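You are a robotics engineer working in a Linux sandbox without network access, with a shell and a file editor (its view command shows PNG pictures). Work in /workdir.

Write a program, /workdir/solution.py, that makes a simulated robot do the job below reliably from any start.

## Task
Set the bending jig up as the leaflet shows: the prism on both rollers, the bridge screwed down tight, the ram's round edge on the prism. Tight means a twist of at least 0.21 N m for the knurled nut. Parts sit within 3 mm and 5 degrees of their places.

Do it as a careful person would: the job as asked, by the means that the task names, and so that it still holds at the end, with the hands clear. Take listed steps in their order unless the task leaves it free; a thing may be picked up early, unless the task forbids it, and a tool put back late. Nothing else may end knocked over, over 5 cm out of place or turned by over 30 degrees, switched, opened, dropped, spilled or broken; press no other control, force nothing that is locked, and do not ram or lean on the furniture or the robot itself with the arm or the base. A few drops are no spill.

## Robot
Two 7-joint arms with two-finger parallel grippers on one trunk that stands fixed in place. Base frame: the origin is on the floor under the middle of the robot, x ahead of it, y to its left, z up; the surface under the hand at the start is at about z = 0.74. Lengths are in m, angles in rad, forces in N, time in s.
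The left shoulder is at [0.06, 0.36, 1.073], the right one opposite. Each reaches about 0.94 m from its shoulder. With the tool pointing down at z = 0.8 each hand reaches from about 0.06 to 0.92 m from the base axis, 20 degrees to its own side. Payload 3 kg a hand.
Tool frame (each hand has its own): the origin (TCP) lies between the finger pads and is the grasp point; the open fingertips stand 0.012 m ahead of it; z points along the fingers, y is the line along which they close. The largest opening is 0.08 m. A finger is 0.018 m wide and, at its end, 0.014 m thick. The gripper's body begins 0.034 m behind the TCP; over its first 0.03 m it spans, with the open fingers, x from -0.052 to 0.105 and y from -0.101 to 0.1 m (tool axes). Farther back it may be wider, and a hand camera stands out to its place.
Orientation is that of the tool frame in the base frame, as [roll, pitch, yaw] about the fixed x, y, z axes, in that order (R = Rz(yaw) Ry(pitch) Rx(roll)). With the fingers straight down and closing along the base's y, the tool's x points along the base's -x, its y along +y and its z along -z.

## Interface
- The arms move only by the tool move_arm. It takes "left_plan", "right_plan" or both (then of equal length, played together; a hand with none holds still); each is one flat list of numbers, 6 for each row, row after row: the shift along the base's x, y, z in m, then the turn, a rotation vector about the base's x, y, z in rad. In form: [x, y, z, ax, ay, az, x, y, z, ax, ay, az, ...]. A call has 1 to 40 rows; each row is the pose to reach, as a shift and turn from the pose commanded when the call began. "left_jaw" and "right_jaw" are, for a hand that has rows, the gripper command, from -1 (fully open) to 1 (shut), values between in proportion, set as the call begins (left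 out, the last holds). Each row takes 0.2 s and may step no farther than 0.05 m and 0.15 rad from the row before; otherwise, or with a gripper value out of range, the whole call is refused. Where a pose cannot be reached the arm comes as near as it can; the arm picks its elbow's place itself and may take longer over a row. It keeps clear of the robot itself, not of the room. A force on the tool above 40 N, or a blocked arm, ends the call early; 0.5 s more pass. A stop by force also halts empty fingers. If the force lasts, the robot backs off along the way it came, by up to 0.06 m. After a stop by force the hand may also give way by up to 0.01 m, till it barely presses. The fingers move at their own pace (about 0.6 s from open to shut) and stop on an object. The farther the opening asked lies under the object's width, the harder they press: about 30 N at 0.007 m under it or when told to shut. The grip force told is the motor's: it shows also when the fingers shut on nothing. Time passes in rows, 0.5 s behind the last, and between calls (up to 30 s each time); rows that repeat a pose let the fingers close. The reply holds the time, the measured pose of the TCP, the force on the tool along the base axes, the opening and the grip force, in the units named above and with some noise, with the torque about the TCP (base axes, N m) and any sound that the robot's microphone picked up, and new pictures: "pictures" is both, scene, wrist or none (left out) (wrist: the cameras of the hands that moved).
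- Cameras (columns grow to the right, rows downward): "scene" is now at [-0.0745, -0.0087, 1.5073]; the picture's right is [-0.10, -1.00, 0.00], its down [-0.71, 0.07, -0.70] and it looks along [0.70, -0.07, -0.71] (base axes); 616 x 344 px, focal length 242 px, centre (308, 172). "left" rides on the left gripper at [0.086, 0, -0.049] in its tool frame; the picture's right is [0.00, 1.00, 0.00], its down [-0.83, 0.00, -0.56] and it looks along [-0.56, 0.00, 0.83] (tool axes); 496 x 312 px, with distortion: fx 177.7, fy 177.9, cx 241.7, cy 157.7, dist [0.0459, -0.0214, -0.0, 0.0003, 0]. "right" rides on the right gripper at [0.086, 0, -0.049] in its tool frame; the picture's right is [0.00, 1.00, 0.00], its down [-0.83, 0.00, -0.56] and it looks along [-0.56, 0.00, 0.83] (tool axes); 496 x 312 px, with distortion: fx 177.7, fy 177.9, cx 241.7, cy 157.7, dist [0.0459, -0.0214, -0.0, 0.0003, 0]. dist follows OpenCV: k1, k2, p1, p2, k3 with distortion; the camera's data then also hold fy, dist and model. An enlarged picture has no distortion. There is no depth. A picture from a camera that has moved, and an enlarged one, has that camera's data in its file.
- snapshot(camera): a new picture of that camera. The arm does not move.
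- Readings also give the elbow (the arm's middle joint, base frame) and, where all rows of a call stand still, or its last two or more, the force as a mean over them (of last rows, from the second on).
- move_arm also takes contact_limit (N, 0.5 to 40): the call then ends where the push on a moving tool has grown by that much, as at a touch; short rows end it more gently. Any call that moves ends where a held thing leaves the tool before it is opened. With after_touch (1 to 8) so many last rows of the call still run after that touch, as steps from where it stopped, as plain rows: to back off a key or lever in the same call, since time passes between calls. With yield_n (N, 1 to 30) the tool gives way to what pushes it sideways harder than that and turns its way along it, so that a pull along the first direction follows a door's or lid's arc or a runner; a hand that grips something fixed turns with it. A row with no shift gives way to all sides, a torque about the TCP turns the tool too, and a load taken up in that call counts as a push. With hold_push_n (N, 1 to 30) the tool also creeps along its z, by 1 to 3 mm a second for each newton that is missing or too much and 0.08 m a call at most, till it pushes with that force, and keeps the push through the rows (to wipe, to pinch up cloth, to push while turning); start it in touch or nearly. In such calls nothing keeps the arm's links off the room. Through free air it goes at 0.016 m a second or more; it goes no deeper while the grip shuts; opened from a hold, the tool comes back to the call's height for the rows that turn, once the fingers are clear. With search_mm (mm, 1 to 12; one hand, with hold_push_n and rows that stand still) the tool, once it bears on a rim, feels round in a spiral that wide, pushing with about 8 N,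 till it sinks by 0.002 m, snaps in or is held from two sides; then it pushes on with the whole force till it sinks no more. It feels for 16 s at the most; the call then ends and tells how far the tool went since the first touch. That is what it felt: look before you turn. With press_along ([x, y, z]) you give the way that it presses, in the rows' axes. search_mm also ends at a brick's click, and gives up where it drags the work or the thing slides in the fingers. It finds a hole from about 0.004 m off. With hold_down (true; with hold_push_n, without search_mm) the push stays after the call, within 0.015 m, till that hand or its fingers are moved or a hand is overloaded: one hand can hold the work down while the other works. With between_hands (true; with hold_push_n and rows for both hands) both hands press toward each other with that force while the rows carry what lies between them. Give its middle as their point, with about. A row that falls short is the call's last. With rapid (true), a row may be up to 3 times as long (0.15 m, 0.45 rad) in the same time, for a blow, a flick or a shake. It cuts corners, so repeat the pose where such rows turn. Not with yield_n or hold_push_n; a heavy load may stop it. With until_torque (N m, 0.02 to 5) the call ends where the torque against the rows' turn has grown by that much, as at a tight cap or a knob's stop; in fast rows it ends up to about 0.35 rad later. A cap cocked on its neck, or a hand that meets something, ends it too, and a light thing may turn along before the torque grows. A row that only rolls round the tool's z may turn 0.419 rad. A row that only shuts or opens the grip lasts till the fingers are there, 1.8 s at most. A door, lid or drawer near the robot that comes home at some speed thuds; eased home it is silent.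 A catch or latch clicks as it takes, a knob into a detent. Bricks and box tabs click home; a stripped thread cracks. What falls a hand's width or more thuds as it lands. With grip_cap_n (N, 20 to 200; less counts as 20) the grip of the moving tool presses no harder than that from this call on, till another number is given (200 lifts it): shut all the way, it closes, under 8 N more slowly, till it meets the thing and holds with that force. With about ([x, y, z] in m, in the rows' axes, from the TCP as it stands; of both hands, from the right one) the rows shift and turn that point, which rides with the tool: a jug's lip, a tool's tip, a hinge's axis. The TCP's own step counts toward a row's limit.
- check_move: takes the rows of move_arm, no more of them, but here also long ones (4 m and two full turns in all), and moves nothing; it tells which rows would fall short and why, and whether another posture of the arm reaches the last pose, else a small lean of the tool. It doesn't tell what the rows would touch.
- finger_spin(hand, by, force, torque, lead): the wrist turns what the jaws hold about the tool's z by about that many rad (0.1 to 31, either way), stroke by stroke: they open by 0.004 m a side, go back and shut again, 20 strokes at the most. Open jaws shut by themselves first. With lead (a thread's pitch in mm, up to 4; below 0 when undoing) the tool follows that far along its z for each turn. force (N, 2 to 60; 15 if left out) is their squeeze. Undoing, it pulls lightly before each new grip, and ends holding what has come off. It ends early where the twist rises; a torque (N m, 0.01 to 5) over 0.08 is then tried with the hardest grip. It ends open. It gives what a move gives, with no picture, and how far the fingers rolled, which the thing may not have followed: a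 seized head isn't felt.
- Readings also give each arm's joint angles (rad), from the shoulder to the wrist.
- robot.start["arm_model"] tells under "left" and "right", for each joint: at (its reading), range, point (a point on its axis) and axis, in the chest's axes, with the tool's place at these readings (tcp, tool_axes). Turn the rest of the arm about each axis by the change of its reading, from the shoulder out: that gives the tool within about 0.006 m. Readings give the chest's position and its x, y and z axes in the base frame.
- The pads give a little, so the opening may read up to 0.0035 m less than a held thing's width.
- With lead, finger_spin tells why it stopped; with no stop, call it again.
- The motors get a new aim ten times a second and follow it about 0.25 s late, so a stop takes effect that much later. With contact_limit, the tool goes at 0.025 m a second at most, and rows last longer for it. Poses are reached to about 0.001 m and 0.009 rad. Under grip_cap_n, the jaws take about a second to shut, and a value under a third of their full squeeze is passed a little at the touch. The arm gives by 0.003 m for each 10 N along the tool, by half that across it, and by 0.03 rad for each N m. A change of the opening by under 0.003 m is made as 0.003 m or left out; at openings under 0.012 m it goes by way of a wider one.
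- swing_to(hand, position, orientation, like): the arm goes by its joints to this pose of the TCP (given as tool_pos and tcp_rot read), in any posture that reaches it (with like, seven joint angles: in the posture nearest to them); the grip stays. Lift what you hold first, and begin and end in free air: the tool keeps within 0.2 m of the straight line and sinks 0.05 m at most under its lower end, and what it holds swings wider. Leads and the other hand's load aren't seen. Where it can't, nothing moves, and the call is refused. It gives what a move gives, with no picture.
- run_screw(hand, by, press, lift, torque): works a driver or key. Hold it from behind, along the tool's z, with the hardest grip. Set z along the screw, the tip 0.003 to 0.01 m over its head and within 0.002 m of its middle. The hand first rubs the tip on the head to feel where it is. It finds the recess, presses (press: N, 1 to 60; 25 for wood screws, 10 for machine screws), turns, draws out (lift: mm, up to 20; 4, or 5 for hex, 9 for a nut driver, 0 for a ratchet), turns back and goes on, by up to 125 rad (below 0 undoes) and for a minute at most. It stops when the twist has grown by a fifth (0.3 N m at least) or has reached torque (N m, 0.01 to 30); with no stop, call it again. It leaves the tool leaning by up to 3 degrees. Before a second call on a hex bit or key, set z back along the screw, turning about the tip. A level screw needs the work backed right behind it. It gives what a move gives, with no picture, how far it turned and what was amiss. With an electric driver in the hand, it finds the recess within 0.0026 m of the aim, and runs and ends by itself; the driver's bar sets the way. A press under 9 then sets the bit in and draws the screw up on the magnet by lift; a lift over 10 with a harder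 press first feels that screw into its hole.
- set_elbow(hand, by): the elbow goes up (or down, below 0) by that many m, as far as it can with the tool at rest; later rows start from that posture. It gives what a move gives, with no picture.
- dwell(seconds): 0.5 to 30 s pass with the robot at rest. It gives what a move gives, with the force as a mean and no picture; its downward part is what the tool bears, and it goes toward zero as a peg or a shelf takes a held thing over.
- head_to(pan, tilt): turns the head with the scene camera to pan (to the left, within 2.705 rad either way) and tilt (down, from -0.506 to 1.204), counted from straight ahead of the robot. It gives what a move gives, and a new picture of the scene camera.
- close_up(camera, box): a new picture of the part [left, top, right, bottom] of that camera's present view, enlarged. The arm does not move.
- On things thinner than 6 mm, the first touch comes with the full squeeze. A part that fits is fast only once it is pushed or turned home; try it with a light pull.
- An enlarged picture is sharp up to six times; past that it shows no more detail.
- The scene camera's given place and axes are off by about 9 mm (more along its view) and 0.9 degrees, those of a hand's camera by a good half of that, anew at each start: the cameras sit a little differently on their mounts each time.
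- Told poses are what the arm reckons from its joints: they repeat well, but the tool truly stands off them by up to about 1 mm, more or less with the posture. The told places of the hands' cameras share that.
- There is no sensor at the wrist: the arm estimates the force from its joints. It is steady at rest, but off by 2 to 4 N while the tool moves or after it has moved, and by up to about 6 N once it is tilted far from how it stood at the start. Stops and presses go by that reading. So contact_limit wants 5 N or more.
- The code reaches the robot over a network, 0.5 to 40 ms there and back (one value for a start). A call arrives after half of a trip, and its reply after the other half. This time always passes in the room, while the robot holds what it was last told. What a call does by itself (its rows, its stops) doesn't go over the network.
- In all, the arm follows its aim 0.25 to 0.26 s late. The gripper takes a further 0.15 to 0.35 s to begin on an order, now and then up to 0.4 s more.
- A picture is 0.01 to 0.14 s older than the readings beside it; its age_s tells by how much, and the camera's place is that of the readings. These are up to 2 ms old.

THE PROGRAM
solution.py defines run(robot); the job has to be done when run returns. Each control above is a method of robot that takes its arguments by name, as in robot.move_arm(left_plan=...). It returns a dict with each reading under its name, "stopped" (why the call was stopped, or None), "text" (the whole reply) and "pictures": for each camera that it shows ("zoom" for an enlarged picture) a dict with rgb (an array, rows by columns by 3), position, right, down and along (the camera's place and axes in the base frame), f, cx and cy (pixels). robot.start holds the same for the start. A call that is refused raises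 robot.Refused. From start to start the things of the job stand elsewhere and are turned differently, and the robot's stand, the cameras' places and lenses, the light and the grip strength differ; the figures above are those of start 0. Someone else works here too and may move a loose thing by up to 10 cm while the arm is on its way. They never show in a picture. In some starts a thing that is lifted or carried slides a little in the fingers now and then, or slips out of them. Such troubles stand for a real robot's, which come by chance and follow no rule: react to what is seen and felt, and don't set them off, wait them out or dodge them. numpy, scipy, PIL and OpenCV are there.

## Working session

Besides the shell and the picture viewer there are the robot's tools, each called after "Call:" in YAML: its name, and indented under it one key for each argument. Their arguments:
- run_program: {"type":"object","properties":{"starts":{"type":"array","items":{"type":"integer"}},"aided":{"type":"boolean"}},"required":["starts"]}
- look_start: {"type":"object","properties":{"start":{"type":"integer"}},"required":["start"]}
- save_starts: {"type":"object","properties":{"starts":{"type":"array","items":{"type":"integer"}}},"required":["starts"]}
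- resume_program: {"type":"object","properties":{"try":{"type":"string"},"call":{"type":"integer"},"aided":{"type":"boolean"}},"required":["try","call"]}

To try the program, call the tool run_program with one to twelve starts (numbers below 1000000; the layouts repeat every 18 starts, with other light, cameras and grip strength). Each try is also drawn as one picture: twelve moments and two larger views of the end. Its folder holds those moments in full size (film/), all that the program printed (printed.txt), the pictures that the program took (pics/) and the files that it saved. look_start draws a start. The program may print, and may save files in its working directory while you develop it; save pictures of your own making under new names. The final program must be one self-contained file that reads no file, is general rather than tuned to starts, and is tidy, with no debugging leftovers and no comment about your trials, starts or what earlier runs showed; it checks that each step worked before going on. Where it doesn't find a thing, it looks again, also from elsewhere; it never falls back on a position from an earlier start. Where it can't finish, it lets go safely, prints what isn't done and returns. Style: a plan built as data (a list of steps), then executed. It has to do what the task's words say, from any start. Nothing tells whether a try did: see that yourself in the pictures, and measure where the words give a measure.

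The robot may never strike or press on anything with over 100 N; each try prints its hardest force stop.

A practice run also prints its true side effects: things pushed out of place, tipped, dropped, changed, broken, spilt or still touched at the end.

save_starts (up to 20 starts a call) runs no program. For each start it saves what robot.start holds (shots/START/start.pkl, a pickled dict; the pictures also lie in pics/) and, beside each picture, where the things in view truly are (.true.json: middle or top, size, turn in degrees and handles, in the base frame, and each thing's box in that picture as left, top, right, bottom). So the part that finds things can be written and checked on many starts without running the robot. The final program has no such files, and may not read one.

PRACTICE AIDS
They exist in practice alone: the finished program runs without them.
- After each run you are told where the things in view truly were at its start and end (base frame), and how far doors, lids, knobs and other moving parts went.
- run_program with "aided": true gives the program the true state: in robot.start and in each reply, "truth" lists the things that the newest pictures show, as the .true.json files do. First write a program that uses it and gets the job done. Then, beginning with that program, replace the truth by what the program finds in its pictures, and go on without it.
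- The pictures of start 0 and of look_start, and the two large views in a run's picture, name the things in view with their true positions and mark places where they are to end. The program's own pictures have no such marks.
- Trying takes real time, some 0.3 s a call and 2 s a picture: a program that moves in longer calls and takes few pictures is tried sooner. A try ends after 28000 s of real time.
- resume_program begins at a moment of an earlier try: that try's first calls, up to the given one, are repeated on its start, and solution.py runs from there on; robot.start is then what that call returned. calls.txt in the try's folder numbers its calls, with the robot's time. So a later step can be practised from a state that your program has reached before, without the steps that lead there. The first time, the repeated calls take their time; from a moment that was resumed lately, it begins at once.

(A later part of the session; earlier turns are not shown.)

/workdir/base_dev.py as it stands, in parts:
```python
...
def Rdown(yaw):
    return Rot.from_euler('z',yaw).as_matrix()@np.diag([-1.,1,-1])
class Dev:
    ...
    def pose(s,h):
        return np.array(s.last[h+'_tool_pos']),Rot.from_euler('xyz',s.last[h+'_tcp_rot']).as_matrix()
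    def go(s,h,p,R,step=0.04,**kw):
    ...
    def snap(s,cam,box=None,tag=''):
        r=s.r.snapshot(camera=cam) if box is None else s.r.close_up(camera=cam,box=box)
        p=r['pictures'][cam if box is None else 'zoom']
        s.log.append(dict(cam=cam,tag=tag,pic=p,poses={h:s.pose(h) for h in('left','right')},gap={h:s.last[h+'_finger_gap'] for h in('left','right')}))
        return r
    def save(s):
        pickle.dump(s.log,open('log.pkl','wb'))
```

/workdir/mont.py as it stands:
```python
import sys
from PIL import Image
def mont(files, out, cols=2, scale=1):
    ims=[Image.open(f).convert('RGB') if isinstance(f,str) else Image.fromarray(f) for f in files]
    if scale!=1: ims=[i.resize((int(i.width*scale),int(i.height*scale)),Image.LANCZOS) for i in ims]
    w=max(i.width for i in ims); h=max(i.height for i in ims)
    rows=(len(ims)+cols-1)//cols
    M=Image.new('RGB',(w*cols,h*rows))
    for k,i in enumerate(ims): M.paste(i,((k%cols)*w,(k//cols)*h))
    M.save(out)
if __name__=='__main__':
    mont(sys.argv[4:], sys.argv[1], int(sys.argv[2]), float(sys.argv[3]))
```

```bash
cd /workdir; cut -c1-400 runs/003_start0/printed.txt | head -70; ls runs/003_start0 runs/003_start0/pics; cat runs/003_start0/calls.txt | cut -c1-150 | head -40; python3 mont.py tmp/m.png 3 1 runs/003_start0/pics/0*_zoom.png
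```

```text
left err [-0.0004 -0.0002  0.0004] [-0.0006 -0.002   0.0016] None [0.096, -0.349, -0.066, 2.365, -0.024, 1.124, 0.045] [0.8, -1.2, -0.4]
clock: 1.7
left_tool_pos: [0.4996, 0.3498, 1.1004]
left_tcp_rot: [-3.141, 0.002, -3.14]
left_wrist_force: [0.8, -1.2, -0.4]
left_torque: [0.02, 0.06, 0.06]
left_finger_gap: 0.08
left_finger_force: 0.0
left_joint angles: [0.096, -0.349, -0.066, 2.365, -0.024, 1.124, 0.045]
left_elbow: [0.03, 0.3679, 1.3979]
right_tool_pos: [0.595, -0.3115, 1.0263]
right_tcp_rot: [-3.142, -0.002, 3.14]
right_wrist_force: [-1.7, 0.1, 0.0]
right_torque: [0.09, -0.17, -0.11]
right_finger_gap: 0.08
right_finger_force: 0.0
right_joint angles: [0.079, 0.017, 0.012, 2.168, 0.0, 0.956, 0.093]
right_elbow: [0.148, -0.352, 1.387]
left joints allow a turn about the tool's z of: [4.538, -2.094]
chest position: [0.0001, 0.0, 1.073]
chest axes: [[1.0, 0.0001, 0.0], [-0.0001, 1.0, 0.0], [0.0, 0.0, 1.0]]
head pan, tilt: [-0.098, 0.794]
dict_keys(['stopped', 'text', 'clock', 'left_tool_pos', 'left_tcp_rot', 'left_wrist_force', 'left_torque', 'left_finger_gap', 'left_finger_force', 'left_joint angles', 'left_elbow', 'right_tool_pos', 'right_tcp_rot', 'right_wrist_force', 'right_torque', 'right_finger_gap', 'right_finger_force', 'right_joint angles', 'right_elbow', "left joints allow a turn about the tool's z of", 'chest position',
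clock: 2.9
left_tool_pos: [0.4996, 0.3498, 1.1004]
left_tcp_rot: [-3.141, 0.0, -3.14]
left_wrist_force: [0.7, -1.2, -0.5]
left_torque: [0.02, 0.04, 0.07]
left_finger_gap: 0.08
left_finger_force: 0.0
left_joint angles: [0.096, -0.349, -0.066, 2.365, -0.024, 1.126, 0.045]
left_elbow: [0.03, 0.3679, 1.3979]
right_tool_pos: [0.5949, -0.3117, 1.0263]
right_tcp_rot: [-3.142, -0.002, 3.14]
right_wrist_force: [-1.7, 0.2, 0.0]
right_torque: [0.07, -0.15, -0.11]
right_finger_gap: 0.08
right_finger_force: 0.1
right_joint angles: [0.079, 0.017, 0.012, 2.168, 0.0, 0.956, 0.093]
right_elbow: [0.148, -0.352, 1.387]
chest position: [0.0001, 0.0, 1.073]
chest axes: [[1.0, 0.0, 0.0], [0.0, 1.0, 0.0], [0.0, 0.0, 1.0]]
head pan, tilt: [0.0, 0.599]
right err [ 0.0007  0.0004 -0.0004] [-0.0016  0.002  -0.0016] None [0.339, 0.178, 0.234, 2.039, -0.052, 0.934, 0.602] [-1.2, 0.5, -1.3]
right err [ 0.0004  0.0003 -0.0005] [-0.0019  0.0017  0.0026] None [0.223, 0.183, 0.354, 2.039, -0.08, 0.935, -0.883] [-2.0, 0.9, -2.0]
right err [0.     0.     0.0002] [-0.0039 -0.0009 -0.0006] None [0.449, 0.171, 0.12, 2.04, -0.03, 0.932, 2.087] [-1.7, 0.8, -1.6]
right err [-0.0001  0.0004  0.0001] [ 0.0016 -0.     -0.0016] None [0.339, 0.175, 0.234, 2.042, -0.049, 0.929, 0.599] [-1.7, 0.1, -0.4]
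{'stopped': None, 'text': 'every row is in reach', 'every row is in reach': '', 'truth': [{'name': 'support roller', 'centre': [0.646, 0.282, 0.761], 'size': [0.01, 0.01, 0.06], 'yaw': -101.0, 'tilt': 90, 'foot_top_z': [0.755, 0.767]}, {'name': 'support roller', 'centre': [0.635, 0.222, 0.761], 'size': [0.01, 0.01, 0.06], 'yaw': -101.0, 'tilt': 90, 'foot_top_z': [0.755, 0.767]}, {'name': 'concrete
left err [ 0.0002  0.0002 -0.0001] [ 0.0003 -0.0041 -0.0016] None [0.202, -0.15, -0.178, 2.299, -0.033, 0.988, -0.956] [-0.2, -1.3, 1.0]
left err [0.0001 0.0002 0.    ] [-0.003   0.0003  0.0054] None [0.298, 0.049, -0.361, 2.323, 1.091, 1.19, -2.292] [-1.4, -0.9, 0.3]
right err [0.0002 0.0002 0.    ] [ 0.0016 -0.     -0.0016] None [0.339, 0.175, 0.234, 2.042, -0.049, 0.929, 0.599] [-1.4, 1.1, -1.0]
right err [-0.0001  0.0005  0.    ] [0.0025 0.0026 0.0006] None [0.279, 0.18, 0.297, 2.039, -0.061, 0.934, -0.195] [-1.8, 1.7, -0.6]
right err [-0.0001  0.0002 -0.0003] [ 0.     -0.0006  0.0026] None [0.22, 0.182, 0.358, 2.042, -0.079, 0.93, -0.953] [-2.6, -0.2, -1.8]
right err [-0.0003  0.0002  0.    ] [ 0.0003 -0.0003 -0.0004] None [0.229, 0.18, 0.349, 2.04, -0.077, 0.932, -1.782] [-1.5, 0.3, -2.2]
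right err [0.     0.0002 0.0002] [ 0.001  -0.0018 -0.0004] None [0.344, 0.173, 0.227, 2.044, -0.047, 0.927, -0.202] [-2.2, 1.9, -1.5]
right err [0.0002 0.0002 0.0003] [ 0.0032 -0.0033  0.0004] None [0.456, 0.169, 0.112, 2.046, -0.023, 0.923, 1.379] [-1.7, 0.9, -2.2]
right err [ 0.0002  0.0001 -0.0002] [0.004  0.0016 0.0014] None [0.946, 0.185, -0.398, 2.04, 0.094, 0.934, 2.068] [-1.7, 1.1, -2.3]
right err [ 0.0002  0.0002 -0.0002] [0.004  0.0016 0.0014] None [0.946, 0.185, -0.396, 2.04, 0.093, 0.932, 2.068] [-1.7, 1.2, -2.2]
right err [ 0.0002  0.0002 -0.0002] [0.004  0.0016 0.0014] None [0.946, 0.185, -0.396, 2.04, 0.093, 0.932, 2.068] [-1.7, 1.1, -2.2]
runs/003_start0:
calls.txt
film
film.png
log.pkl
pics
printed.txt
solution.py

runs/003_start0/pics:
000_left.json
000_left.png
000_right.json
000_right.png
000_scene.json
000_scene.png
002_scene.json
002_scene.png
004_zoom.json
004_zoom.png
007_zoom.json
007_zoom.png
010_zoom.json
010_zoom.png
016_left.json
016_left.png
018_zoom.json
018_zoom.png
021_zoom.json
021_zoom.png
023_zoom.json
023_zoom.png
025_zoom.json
025_zoom.png
029_zoom.json
029_zoom.png
032_zoom.json
032_zoom.png
035_zoom.json
035_zoom.png
036_right.json
036_right.png
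1 1.7 s move_arm
2 2.9 s head_to
3 5.0 s move_arm
4 5.0 s close_up
5 8.0 s move_arm
6 8.0 s close_up
7 13.1 s move_arm
8 13.2 s close_up
9 16.1 s move_arm
10 16.1 s check_move
11 18.4 s move_arm
12 20.8 s move_arm
13 20.8 s snapshot
14 21.7 s move_arm
15 21.7 s close_up
16 23.7 s move_arm
17 23.7 s close_up
18 25.6 s move_arm
19 25.6 s close_up
20 27.6 s move_arm
21 27.6 s close_up
22 30.7 s move_arm
23 33.8 s move_arm
24 33.9 s close_up
25 36.0 s move_arm
26 36.1 s close_up
27 38.0 s move_arm
28 38.9 s move_arm
29 39.0 s close_up
30 39.0 s snapshot
```

View /workdir/tmp/m.png

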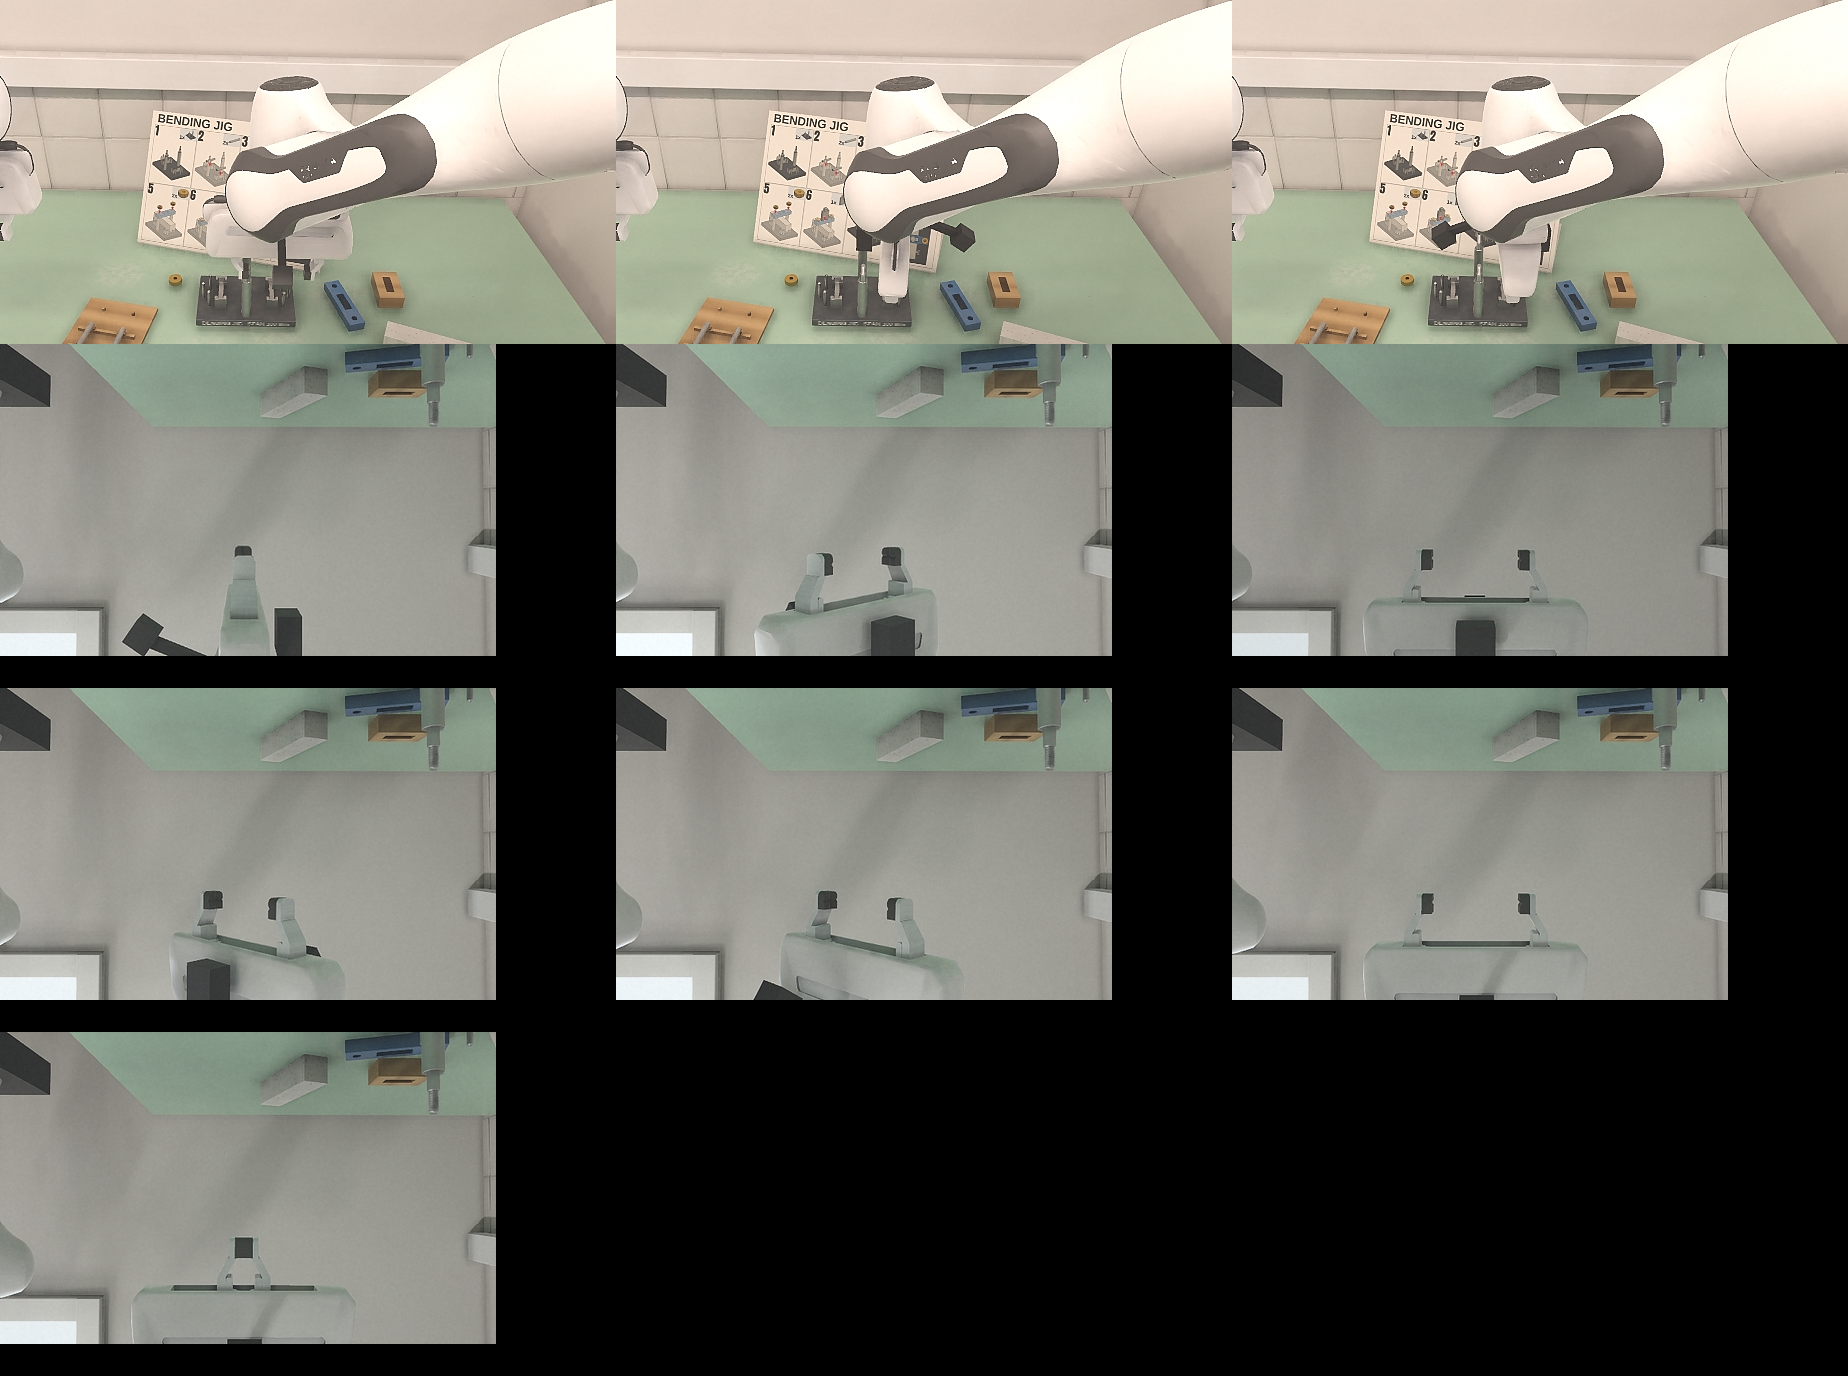

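```bash
cd /workdir; cat >> base_dev.py <<'EOF'
    def zoom_at(s,h,P,rad,tag=''):
        p,R=s.pose(h)
        c=p+R@np.array([0.086,0,-0.049]); A=R@np.array([[0,1,0],[-0.827,0,-0.562],[-0.562,0,0.827]]).T
        q=A.T@(np.array(P)-c); x,y=q[0]/q[2],q[1]/q[2]; r2=x*x+y*y; k=1+0.0459*r2-0.0214*r2*r2
        u,v=241.7+177.7*x*k,157.7+177.9*y*k; hh=max(177.7*rad/q[2],26); w=hh*496/312
        box=[u-w,v-hh,u+w,v+hh]
        box=[int(max(0,box[0])),int(max(0,box[1])),int(min(496,box[2])),int(min(312,box[3]))]
        r=s.snap(h,box,tag); pic=r['pictures']['zoom']; print(tag,box,pic['f'],pic['cx'],pic['cy'],pic['position'],pic['along'])
    def look(s,h,P,dist,az,el,rad,tag='',more=()):
        # camera looks at P along azimuth az, el below the horizon
        a=np.array([np.cos(az)*np.cos(el),np.sin(az)*np.cos(el),-np.sin(el)])
        R=Rot.from_euler('z',az).as_matrix()@Rot.from_euler('y',el-np.radians(65.8)).as_matrix()@Rdown(0)
        p=np.array(P)-dist*a-R@np.array([0.086,0,-0.049])
        s.go(h,p,R); s.zoom_at(h,P,rad,tag)
        for Q,r in more: s.zoom_at(h,Q,r,tag+'+')
EOF
cat base_dev.py > solution.py; cat >> solution.py <<'EOF'
def run(robot):
    d=Dev(robot)
    r=d.go('left',[0.45,0.45,1.1],Rdown(0))
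    J=np.array([0.758,-0.01,0.74])
    S1=J+[0,-0.05,0.035]; S2=J+[0,0.05,0.035]
    D=np.radians
    d.go('right',[0.55,-0.1,1.05],Rdown(0))
    d.look('right',J+[0,0,0.05],0.25,0,D(60),0.10,'jig0',[(S1,0.04),(S2,0.04),(J+[-0.047,0,0.125],0.03),(J+[0.047,0,0.125],0.03)])
    d.look('right',J+[0,0,0.05],0.25,0,D(85),0.09,'jigtop',[(S1,0.045),(S2,0.045)])
    d.look('right',J+[0,0,0.05],0.25,D(60),D(60),0.10,'jig60',[(S1,0.04),(S2,0.04),(J+[-0.047,0,0.125],0.03),(J+[0.047,0,0.125],0.03)])
    d.look('right',J+[0,0,0.05],0.27,D(90),D(40),0.10,'jig90',[(S1,0.04),(J+[-0.047,0,0.125],0.03)])
    d.look('right',J+[0,0,0.05],0.27,D(0),D(35),0.10,'jig0low',[(S1,0.03),(J+[-0.047,0,0.125],0.03)])
    d.look('right',J+[0,0,0.05],0.25,D(-50),D(60),0.10,'jig-50',[(S2,0.04)])
    d.go('right',[0.6,-0.1,1.0],Rdown(0))
    for az,el in [(0,80),(60,50)]:
        d.look('right',[0.751,-0.205,0.749],0.22,D(az),D(el),0.075,'bridge',[([0.793,-0.3,0.754],0.05)])
    for az,el in [(0,85),(20,40),(100,45)]:
        d.look('right',[0.535,-0.081,0.75],0.17,D(az),D(el),0.04,'ram')
    d.go('right',[0.5,-0.3,1.0],Rdown(0))
    for az,el in [(0,85),(-70,45)]:
        d.look('left',[0.53,0.081,0.747],0.15,D(az),D(el),0.02,'nut')
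    for az,el in [(0,85),(0,45),(-70,45)]:
        d.look('left',[0.675,0.245,0.75],0.2,D(az),D(el),0.09,'board',[([0.635,0.222,0.761],0.035)])
    d.go('right',[0.55,-0.05,1.0],Rdown(0))
    d.go('left',[0.55,0.25,1.05],Rdown(-1.57))
    d.go('left',[0.55,0.2,1.0],Rot.from_euler('x',-0.95).as_matrix()@Rdown(-1.57))
    for yaw in [0,1.57]:
        d.go('right',[0.55,-0.05,1.0],Rdown(yaw))
        d.zoom_at('left',[0.55,-0.05,1.07],0.1,'hand')
        d.zoom_at('left',[0.55,-0.05,1.015],0.04,'hand')
    d.snap('right'); d.snap('right',[100,190,400,312]); 
    d.go('right',[0.55,-0.05,1.0],Rdown(1.57),right_jaw=1);d.go('right',[0.55,-0.05,1.0],Rdown(1.57))
    d.zoom_at('left',[0.55,-0.05,1.015],0.04,'hand')
    d.snap('right'); d.snap('right',[180,210,310,290]); 
    d.save()
EOF
```

```text
(no output)
```

Call:
run_program:
  starts: [0]

```text
start 0: the program ran to its end; ended at 60 s after 72 calls; force stops 0; side effects: none; picture: runs/004_start0/film.png
truly, at the start (base frame, m): support roller middle [0.646, 0.282, 0.761], turned -101.0 degrees; support roller middle [0.635, 0.222, 0.761], turned -101.0 degrees; concrete prism middle [0.63, -0.34, 0.76], turned 69.0 degrees; blue bridge middle [0.751, -0.205, 0.749], turned 106.0 degrees; loading ram middle [0.535, -0.081, 0.75], turned -71.0 degrees; knurled nut middle [0.53, 0.081, 0.747], turned -88.0 degrees; knurled nut middle [0.815, 0.137, 0.747], turned 62.0 degrees; parts board middle [0.675, 0.245, 0.75], turned -101.0 degrees; wooden holder middle [0.793, -0.3, 0.754], turned -90.0 degrees; bending jig base middle [0.758, -0.01, 0.81], turned -90.0 degrees
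truly, at the end (base frame, m): support roller middle [0.646, 0.282, 0.761], turned -101.0 degrees; support roller middle [0.635, 0.222, 0.761], turned -101.0 degrees; concrete prism middle [0.63, -0.34, 0.76], turned 69.0 degrees; blue bridge middle [0.751, -0.205, 0.749], turned 106.0 degrees; loading ram middle [0.535, -0.081, 0.75], turned -71.0 degrees; knurled nut middle [0.53, 0.081, 0.747], turned -88.0 degrees; knurled nut middle [0.815, 0.137, 0.747], turned 62.0 degrees; parts board middle [0.675, 0.245, 0.75], turned -101.0 degrees; bending jig base middle [0.758, -0.01, 0.81], turned -90.0 degrees
, -0.2, 0.7]
nut [200, 100, 282, 152] 1070.5 252.1 345.5 [0.4928 0.1796 0.8523] [ 0.2842 -0.7687 -0.5729]
left err [-0.0007  0.0001 -0.0001] [-0.0006  0.0029  0.0038] None [0.108, 0.815, 0.07, 1.311, 0.005, 1.351, 0.166] [-0.2, -0.5, -0.7]
board [112, 46, 370, 208] 346.0 249.4 214.0 [0.6566 0.2437 0.9483] [ 0.2569  0.0013 -0.9665]
board+ [162, 51, 274, 122] 792.6 352.2 468.8 [0.6566 0.2437 0.9483] [ 0.257   0.0012 -0.9664]
left err [-0.0005  0.0002  0.0003] [-0.0052  0.002   0.0036] None [0.281, 0.332, -0.103, 2.334, -0.246, 0.126, 0.433] [1.3, -1.2, -0.8]
board [113, 45, 370, 207] 346.2 248.5 215.9 [0.533  0.2437 0.8911] [ 8.183e-01 -1.000e-04 -5.748e-01]
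board+ [153, 63, 278, 142] 710.9 351.2 373.7 [0.533  0.2437 0.8911] [ 8.183e-01 -1.000e-04 -5.748e-01]
left err [0.     0.     0.0005] [-0.0045 -0.0021 -0.0027] None [-0.749, 0.585, 0.822, 2.126, -0.143, 0.482, -1.143] [-1.2, -0.9, 0.0]
board [112, 44, 370, 206] 346.2 249.3 217.9 [0.6267 0.3771 0.8905] [ 0.2786 -0.7732 -0.5697]
board+ [150, 106, 250, 169] 882.8 452.7 255.4 [0.6267 0.377  0.8905] [ 0.2788 -0.7732 -0.5697]
right err [-0.1053  0.0013  0.0199] [ 0.1558 -0.4675  0.0572] None [2.4, 1.449, -1.808, 2.515, 1.55, 1.176, -0.237] [-1.9, 0.5, -1.6]
left err [-0.0004 -0.0004  0.    ] [-0.002  -0.0016  0.0044] None [-0.878, -0.236, 1.056, 2.251, 0.243, 1.019, -1.527] [0.5, 0.1, 0.0]
left err [-0.0001 -0.0003  0.0001] [-0.003   0.0003  0.0054] None [-0.745, 0.063, 0.813, 2.337, 1.115, 1.065, -2.238] [-1.4, -0.1, 0.2]
right err [-0.1052  0.0007  0.0199] [ 0.1558 -0.4675  0.0572] None [2.4, 1.449, -1.808, 2.517, 1.55, 1.176, -0.239] [-2.3, -0.1, -3.3]
hand [157, 168, 324, 273] 532.6 251.5 -29.7 [0.5488 0.2883 0.9578] [ 0.0047 -0.9997 -0.0226]
hand [199, 165, 282, 217] 1064.0 255.1 -42.5 [0.5488 0.2883 0.9579] [ 0.0047 -0.9997 -0.0226]
right err [-0.1049  0.001   0.0206] [0.4682 0.1547 0.0618] None [2.08, 1.002, -1.826, 2.307, 1.389, 1.649, -1.901] [-1.6, -0.7, -0.5]
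hand [156, 168, 324, 273] 529.5 252.9 -28.6 [0.5487 0.2883 0.9579] [ 0.0047 -0.9997 -0.0227]
hand [199, 165, 282, 217] 1064.0 255.1 -42.5 [0.5488 0.2883 0.9579] [ 0.0047 -0.9997 -0.0227]
right err [-0.1049  0.001   0.0205] [0.4683 0.1544 0.0608] None [2.08, 1.002, -1.826, 2.307, 1.389, 1.649, -1.899] [-1.6, -0.7, -0.6]
right err [-0.1049  0.001   0.0205] [0.4683 0.1544 0.0608] None [2.08, 1.002, -1.826, 2.307, 1.389, 1.649, -1.899] [-1.6, -0.7, -0.5]
hand [199, 165, 282, 217] 1064.0 255.1 -42.5 [0.5488 0.2883 0.9578] [ 0.0046 -0.9997 -0.0225]
```

```bash
cd /workdir; grep err runs/004_start0/printed.txt | cut -c1-200; cat > tmp/show.py <<'EOF'
import pickle,sys
sys.path.insert(0,'.')
from mont import mont
import cv2, numpy as np
L=pickle.load(open(sys.argv[1],'rb'))
idx=eval(sys.argv[2]); cols=int(sys.argv[3]); sc=float(sys.argv[4])
ims=[]
for i in idx:
    im=np.ascontiguousarray(L[i]['pic']['rgb'][::-1,::-1] if L[i]['cam']!='scene' else L[i]['pic']['rgb']).copy()
    cv2.putText(im,f"{i} {L[i]['tag']}",(5,15),0,0.5,(255,255,0),1); ims.append(im)
mont(ims,'tmp/m.png',cols,sc); print(len(L))
EOF
python3 tmp/show.py runs/004_start0/log.pkl "range(0,12)" 3 1.25
```

```text
left err [-0.0008 -0.0001  0.0003] [-0.0006 -0.      0.0016] None [-0.007, -0.489, -0.197, 2.477, -0.099, 1.147, -0.14] [0.8, -0.9, 0.2]
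right err [-0.0003  0.0008  0.    ] [-0.0016  0.     -0.0016] None [0.279, 0.044, 0.213, 2.072, -0.012, 1.028, 0.499] [-0.7, 1.3, -1.1]
right err [-0.      0.     -0.0003] [ 0.0016 -0.0018  0.0018] None [0.372, 0.693, 0.168, 1.354, -0.182, 1.016, 0.585] [-1.4, 1.3, -1.1]
right err [-0.0437  0.0006  0.0009] [ 0.0018 -0.2531  0.0013] None [0.387, 1.068, 0.18, 0.658, -0.117, 1.494, 0.49] [-2.3, 0.8, -2.5]
right err [-0.0439  0.0004  0.0012] [ 0.2096 -0.1266  0.0041] None [-0.005, 0.536, 0.499, 1.766, -0.075, 0.613, -0.597] [-2.3, 1.1, -0.3]
right err [-0.0438 -0.0001  0.0008] [ 0.2477 -0.0026  0.0018] None [-0.525, 0.749, 0.906, 1.754, 0.178, 0.726, -1.515] [-2.6, -1.5, -0.8]
right err [-0.0437 -0.0001  0.0007] [ 0.0022 -0.2474 -0.0034] None [0.984, 0.581, -0.14, 1.794, 1.951, -0.548, -1.262] [-2.2, 0.4, -2.6]
right err [-0.1287 -0.0224 -0.0166] [-0.283  -0.5674  0.7016] None [1.21, 0.77, -0.606, 1.464, 2.841, -0.571, -1.93] [-1.5, 1.7, -2.6]
right err [-0.1288 -0.0224 -0.0159] [ 0.3229 -0.5796  0.6767] None [-1.072, 0.328, 1.627, 2.283, 2.82, -0.272, -3.108] [-2.5, -0.6, -1.4]
right err [-0.1743  0.0029  0.01  ] [ 0.4586 -0.6438  0.5934] None [-0.572, 0.785, 0.937, 1.714, 2.848, -0.572, -3.487] [-2.7, -1.0, -1.5]
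right err [-0.1325  0.0343  0.0117] [ 0.3869 -0.0527 -0.1264] None [-0.777, 0.927, 1.157, 1.794, 2.688, -0.567, -3.662] [-2.7, 0.9, -1.7]
right err [-0.1044  0.0008  0.0207] [ 0.1614 -0.4687  0.0015] None [0.23, 0.548, 0.433, 1.881, 2.843, -0.574, -2.349] [-3.8, -0.3, -1.2]
right err [-0.1045  0.0004  0.0209] [ 0.2721 -0.3941  0.1194] None [2.429, 0.915, -1.347, 2.717, 2.85, 0.571, -1.747] [-2.2, -0.5, -2.8]
right err [-0.1045  0.0011  0.0208] [0.4372 0.2075 0.109 ] None [1.712, 1.03, -1.447, 2.435, 1.702, 1.829, -2.503] [-1.6, 0.0, -0.1]
right err [-0.1045  0.001   0.0205] [ 0.1573 -0.4676  0.0558] None [2.323, 1.477, -2.11, 2.979, 1.457, 1.316, -0.794] [-2.4, -0.1, -3.2]
left err [-0.0004 -0.0003 -0.0002] [ 0.0015 -0.0021  0.0031] None [0.337, 0.637, 0.131, 1.791, 0.077, 1.021, 0.407] [-0.6, 0.1, 0.7]
left err [-0.0003  0.      0.    ] [ 0.0018 -0.0049  0.0021] None [-0.18, 0.438, 0.644, 2.426, 0.058, 0.105, -0.892] [1.0, -0.2, 0.7]
left err [-0.0007  0.0001 -0.0001] [-0.0006  0.0029  0.0038] None [0.108, 0.815, 0.07, 1.311, 0.005, 1.351, 0.166] [-0.2, -0.5, -0.7]
left err [-0.0005  0.0002  0.0003] [-0.0052  0.002   0.0036] None [0.281, 0.332, -0.103, 2.334, -0.246, 0.126, 0.433] [1.3, -1.2, -0.8]
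left err [0.     0.     0.0005] [-0.0045 -0.0021 -0.0027] None [-0.749, 0.585, 0.822, 2.126, -0.143, 0.482, -1.143] [-1.2, -0.9, 0.0]
right err [-0.1053  0.0013  0.0199] [ 0.1558 -0.4675  0.0572] None [2.4, 1.449, -1.808, 2.515, 1.55, 1.176, -0.237] [-1.9, 0.5, -1.6]
left err [-0.0004 -0.0004  0.    ] [-0.002  -0.0016  0.0044] None [-0.878, -0.236, 1.056, 2.251, 0.243, 1.019, -1.527] [0.5, 0.1, 0.0]
left err [-0.0001 -0.0003  0.0001] [-0.003   0.0003  0.0054] None [-0.745, 0.063, 0.813, 2.337, 1.115, 1.065, -2.238] [-1.4, -0.1, 0.2]
right err [-0.1052  0.0007  0.0199] [ 0.1558 -0.4675  0.0572] None [2.4, 1.449, -1.808, 2.517, 1.55, 1.176, -0.239] [-2.3, -0.1, -3.3]
right err [-0.1049  0.001   0.0206] [0.4682 0.1547 0.0618] None [2.08, 1.002, -1.826, 2.307, 1.389, 1.649, -1.901] [-1.6, -0.7, -0.5]
right err [-0.1049  0.001   0.0205] [0.4683 0.1544 0.0608] None [2.08, 1.002, -1.826, 2.307, 1.389, 1.649, -1.899] [-1.6, -0.7, -0.6]
right err [-0.1049  0.001   0.0205] [0.4683 0.1544 0.0608] None [2.08, 1.002, -1.826, 2.307, 1.389, 1.649, -1.899] [-1.6, -0.7, -0.5]
45
```

View /workdir/tmp/m.png

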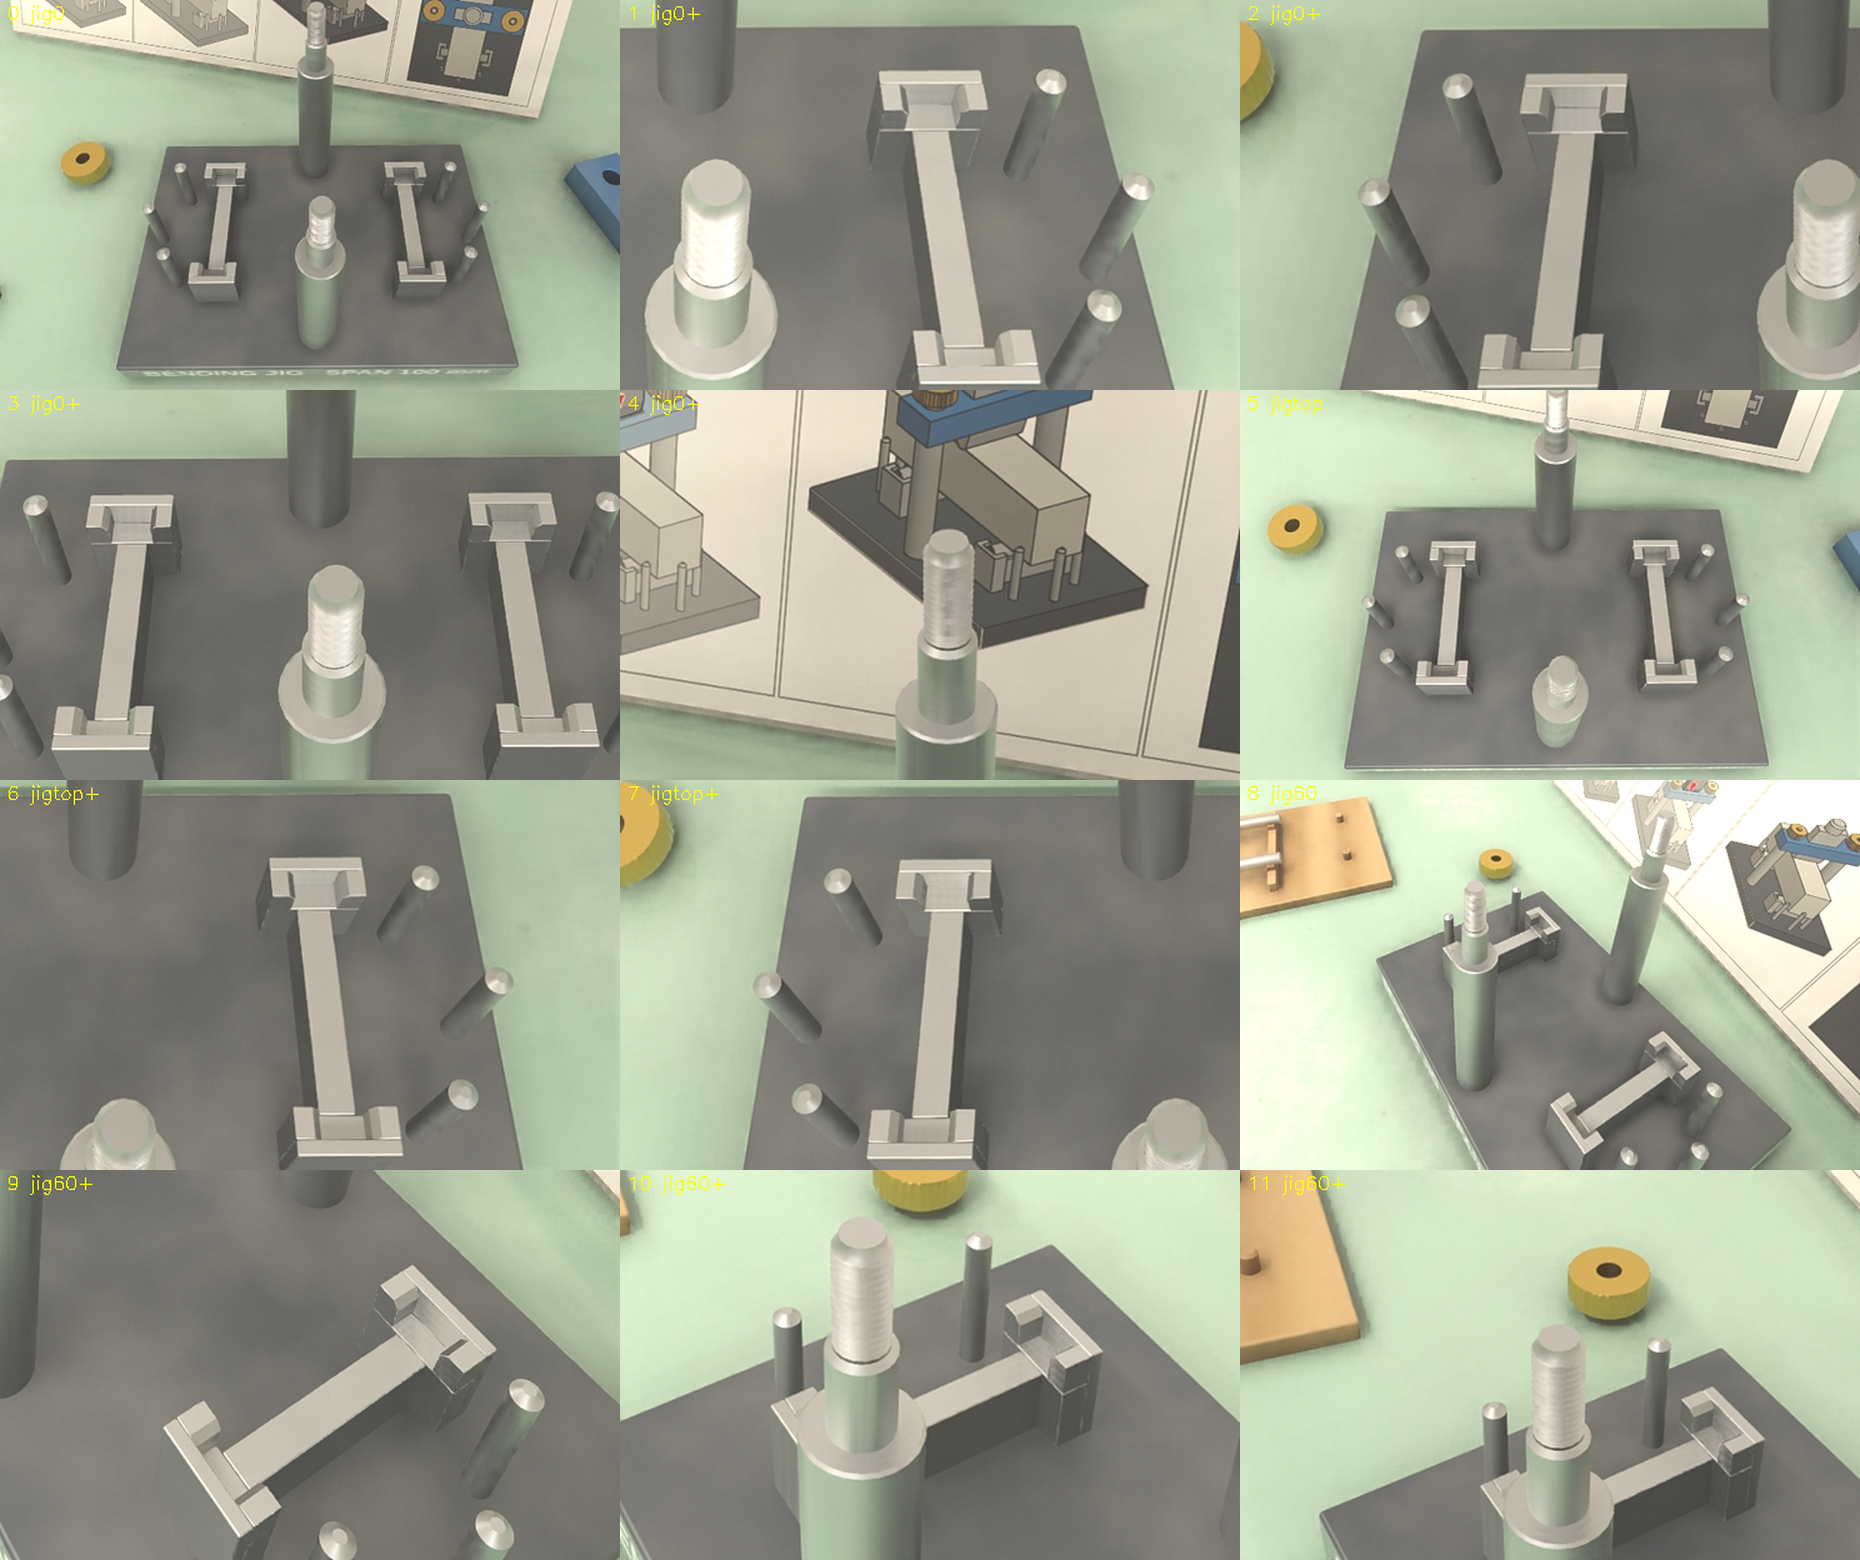

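```bash
cd /workdir; python3 tmp/show.py runs/004_start0/log.pkl "[13,14,16,17,19,21,22,23,24,25,26,27,28,29,30,31,32,33,34,35]" 4 0.95
```

```text
45
```

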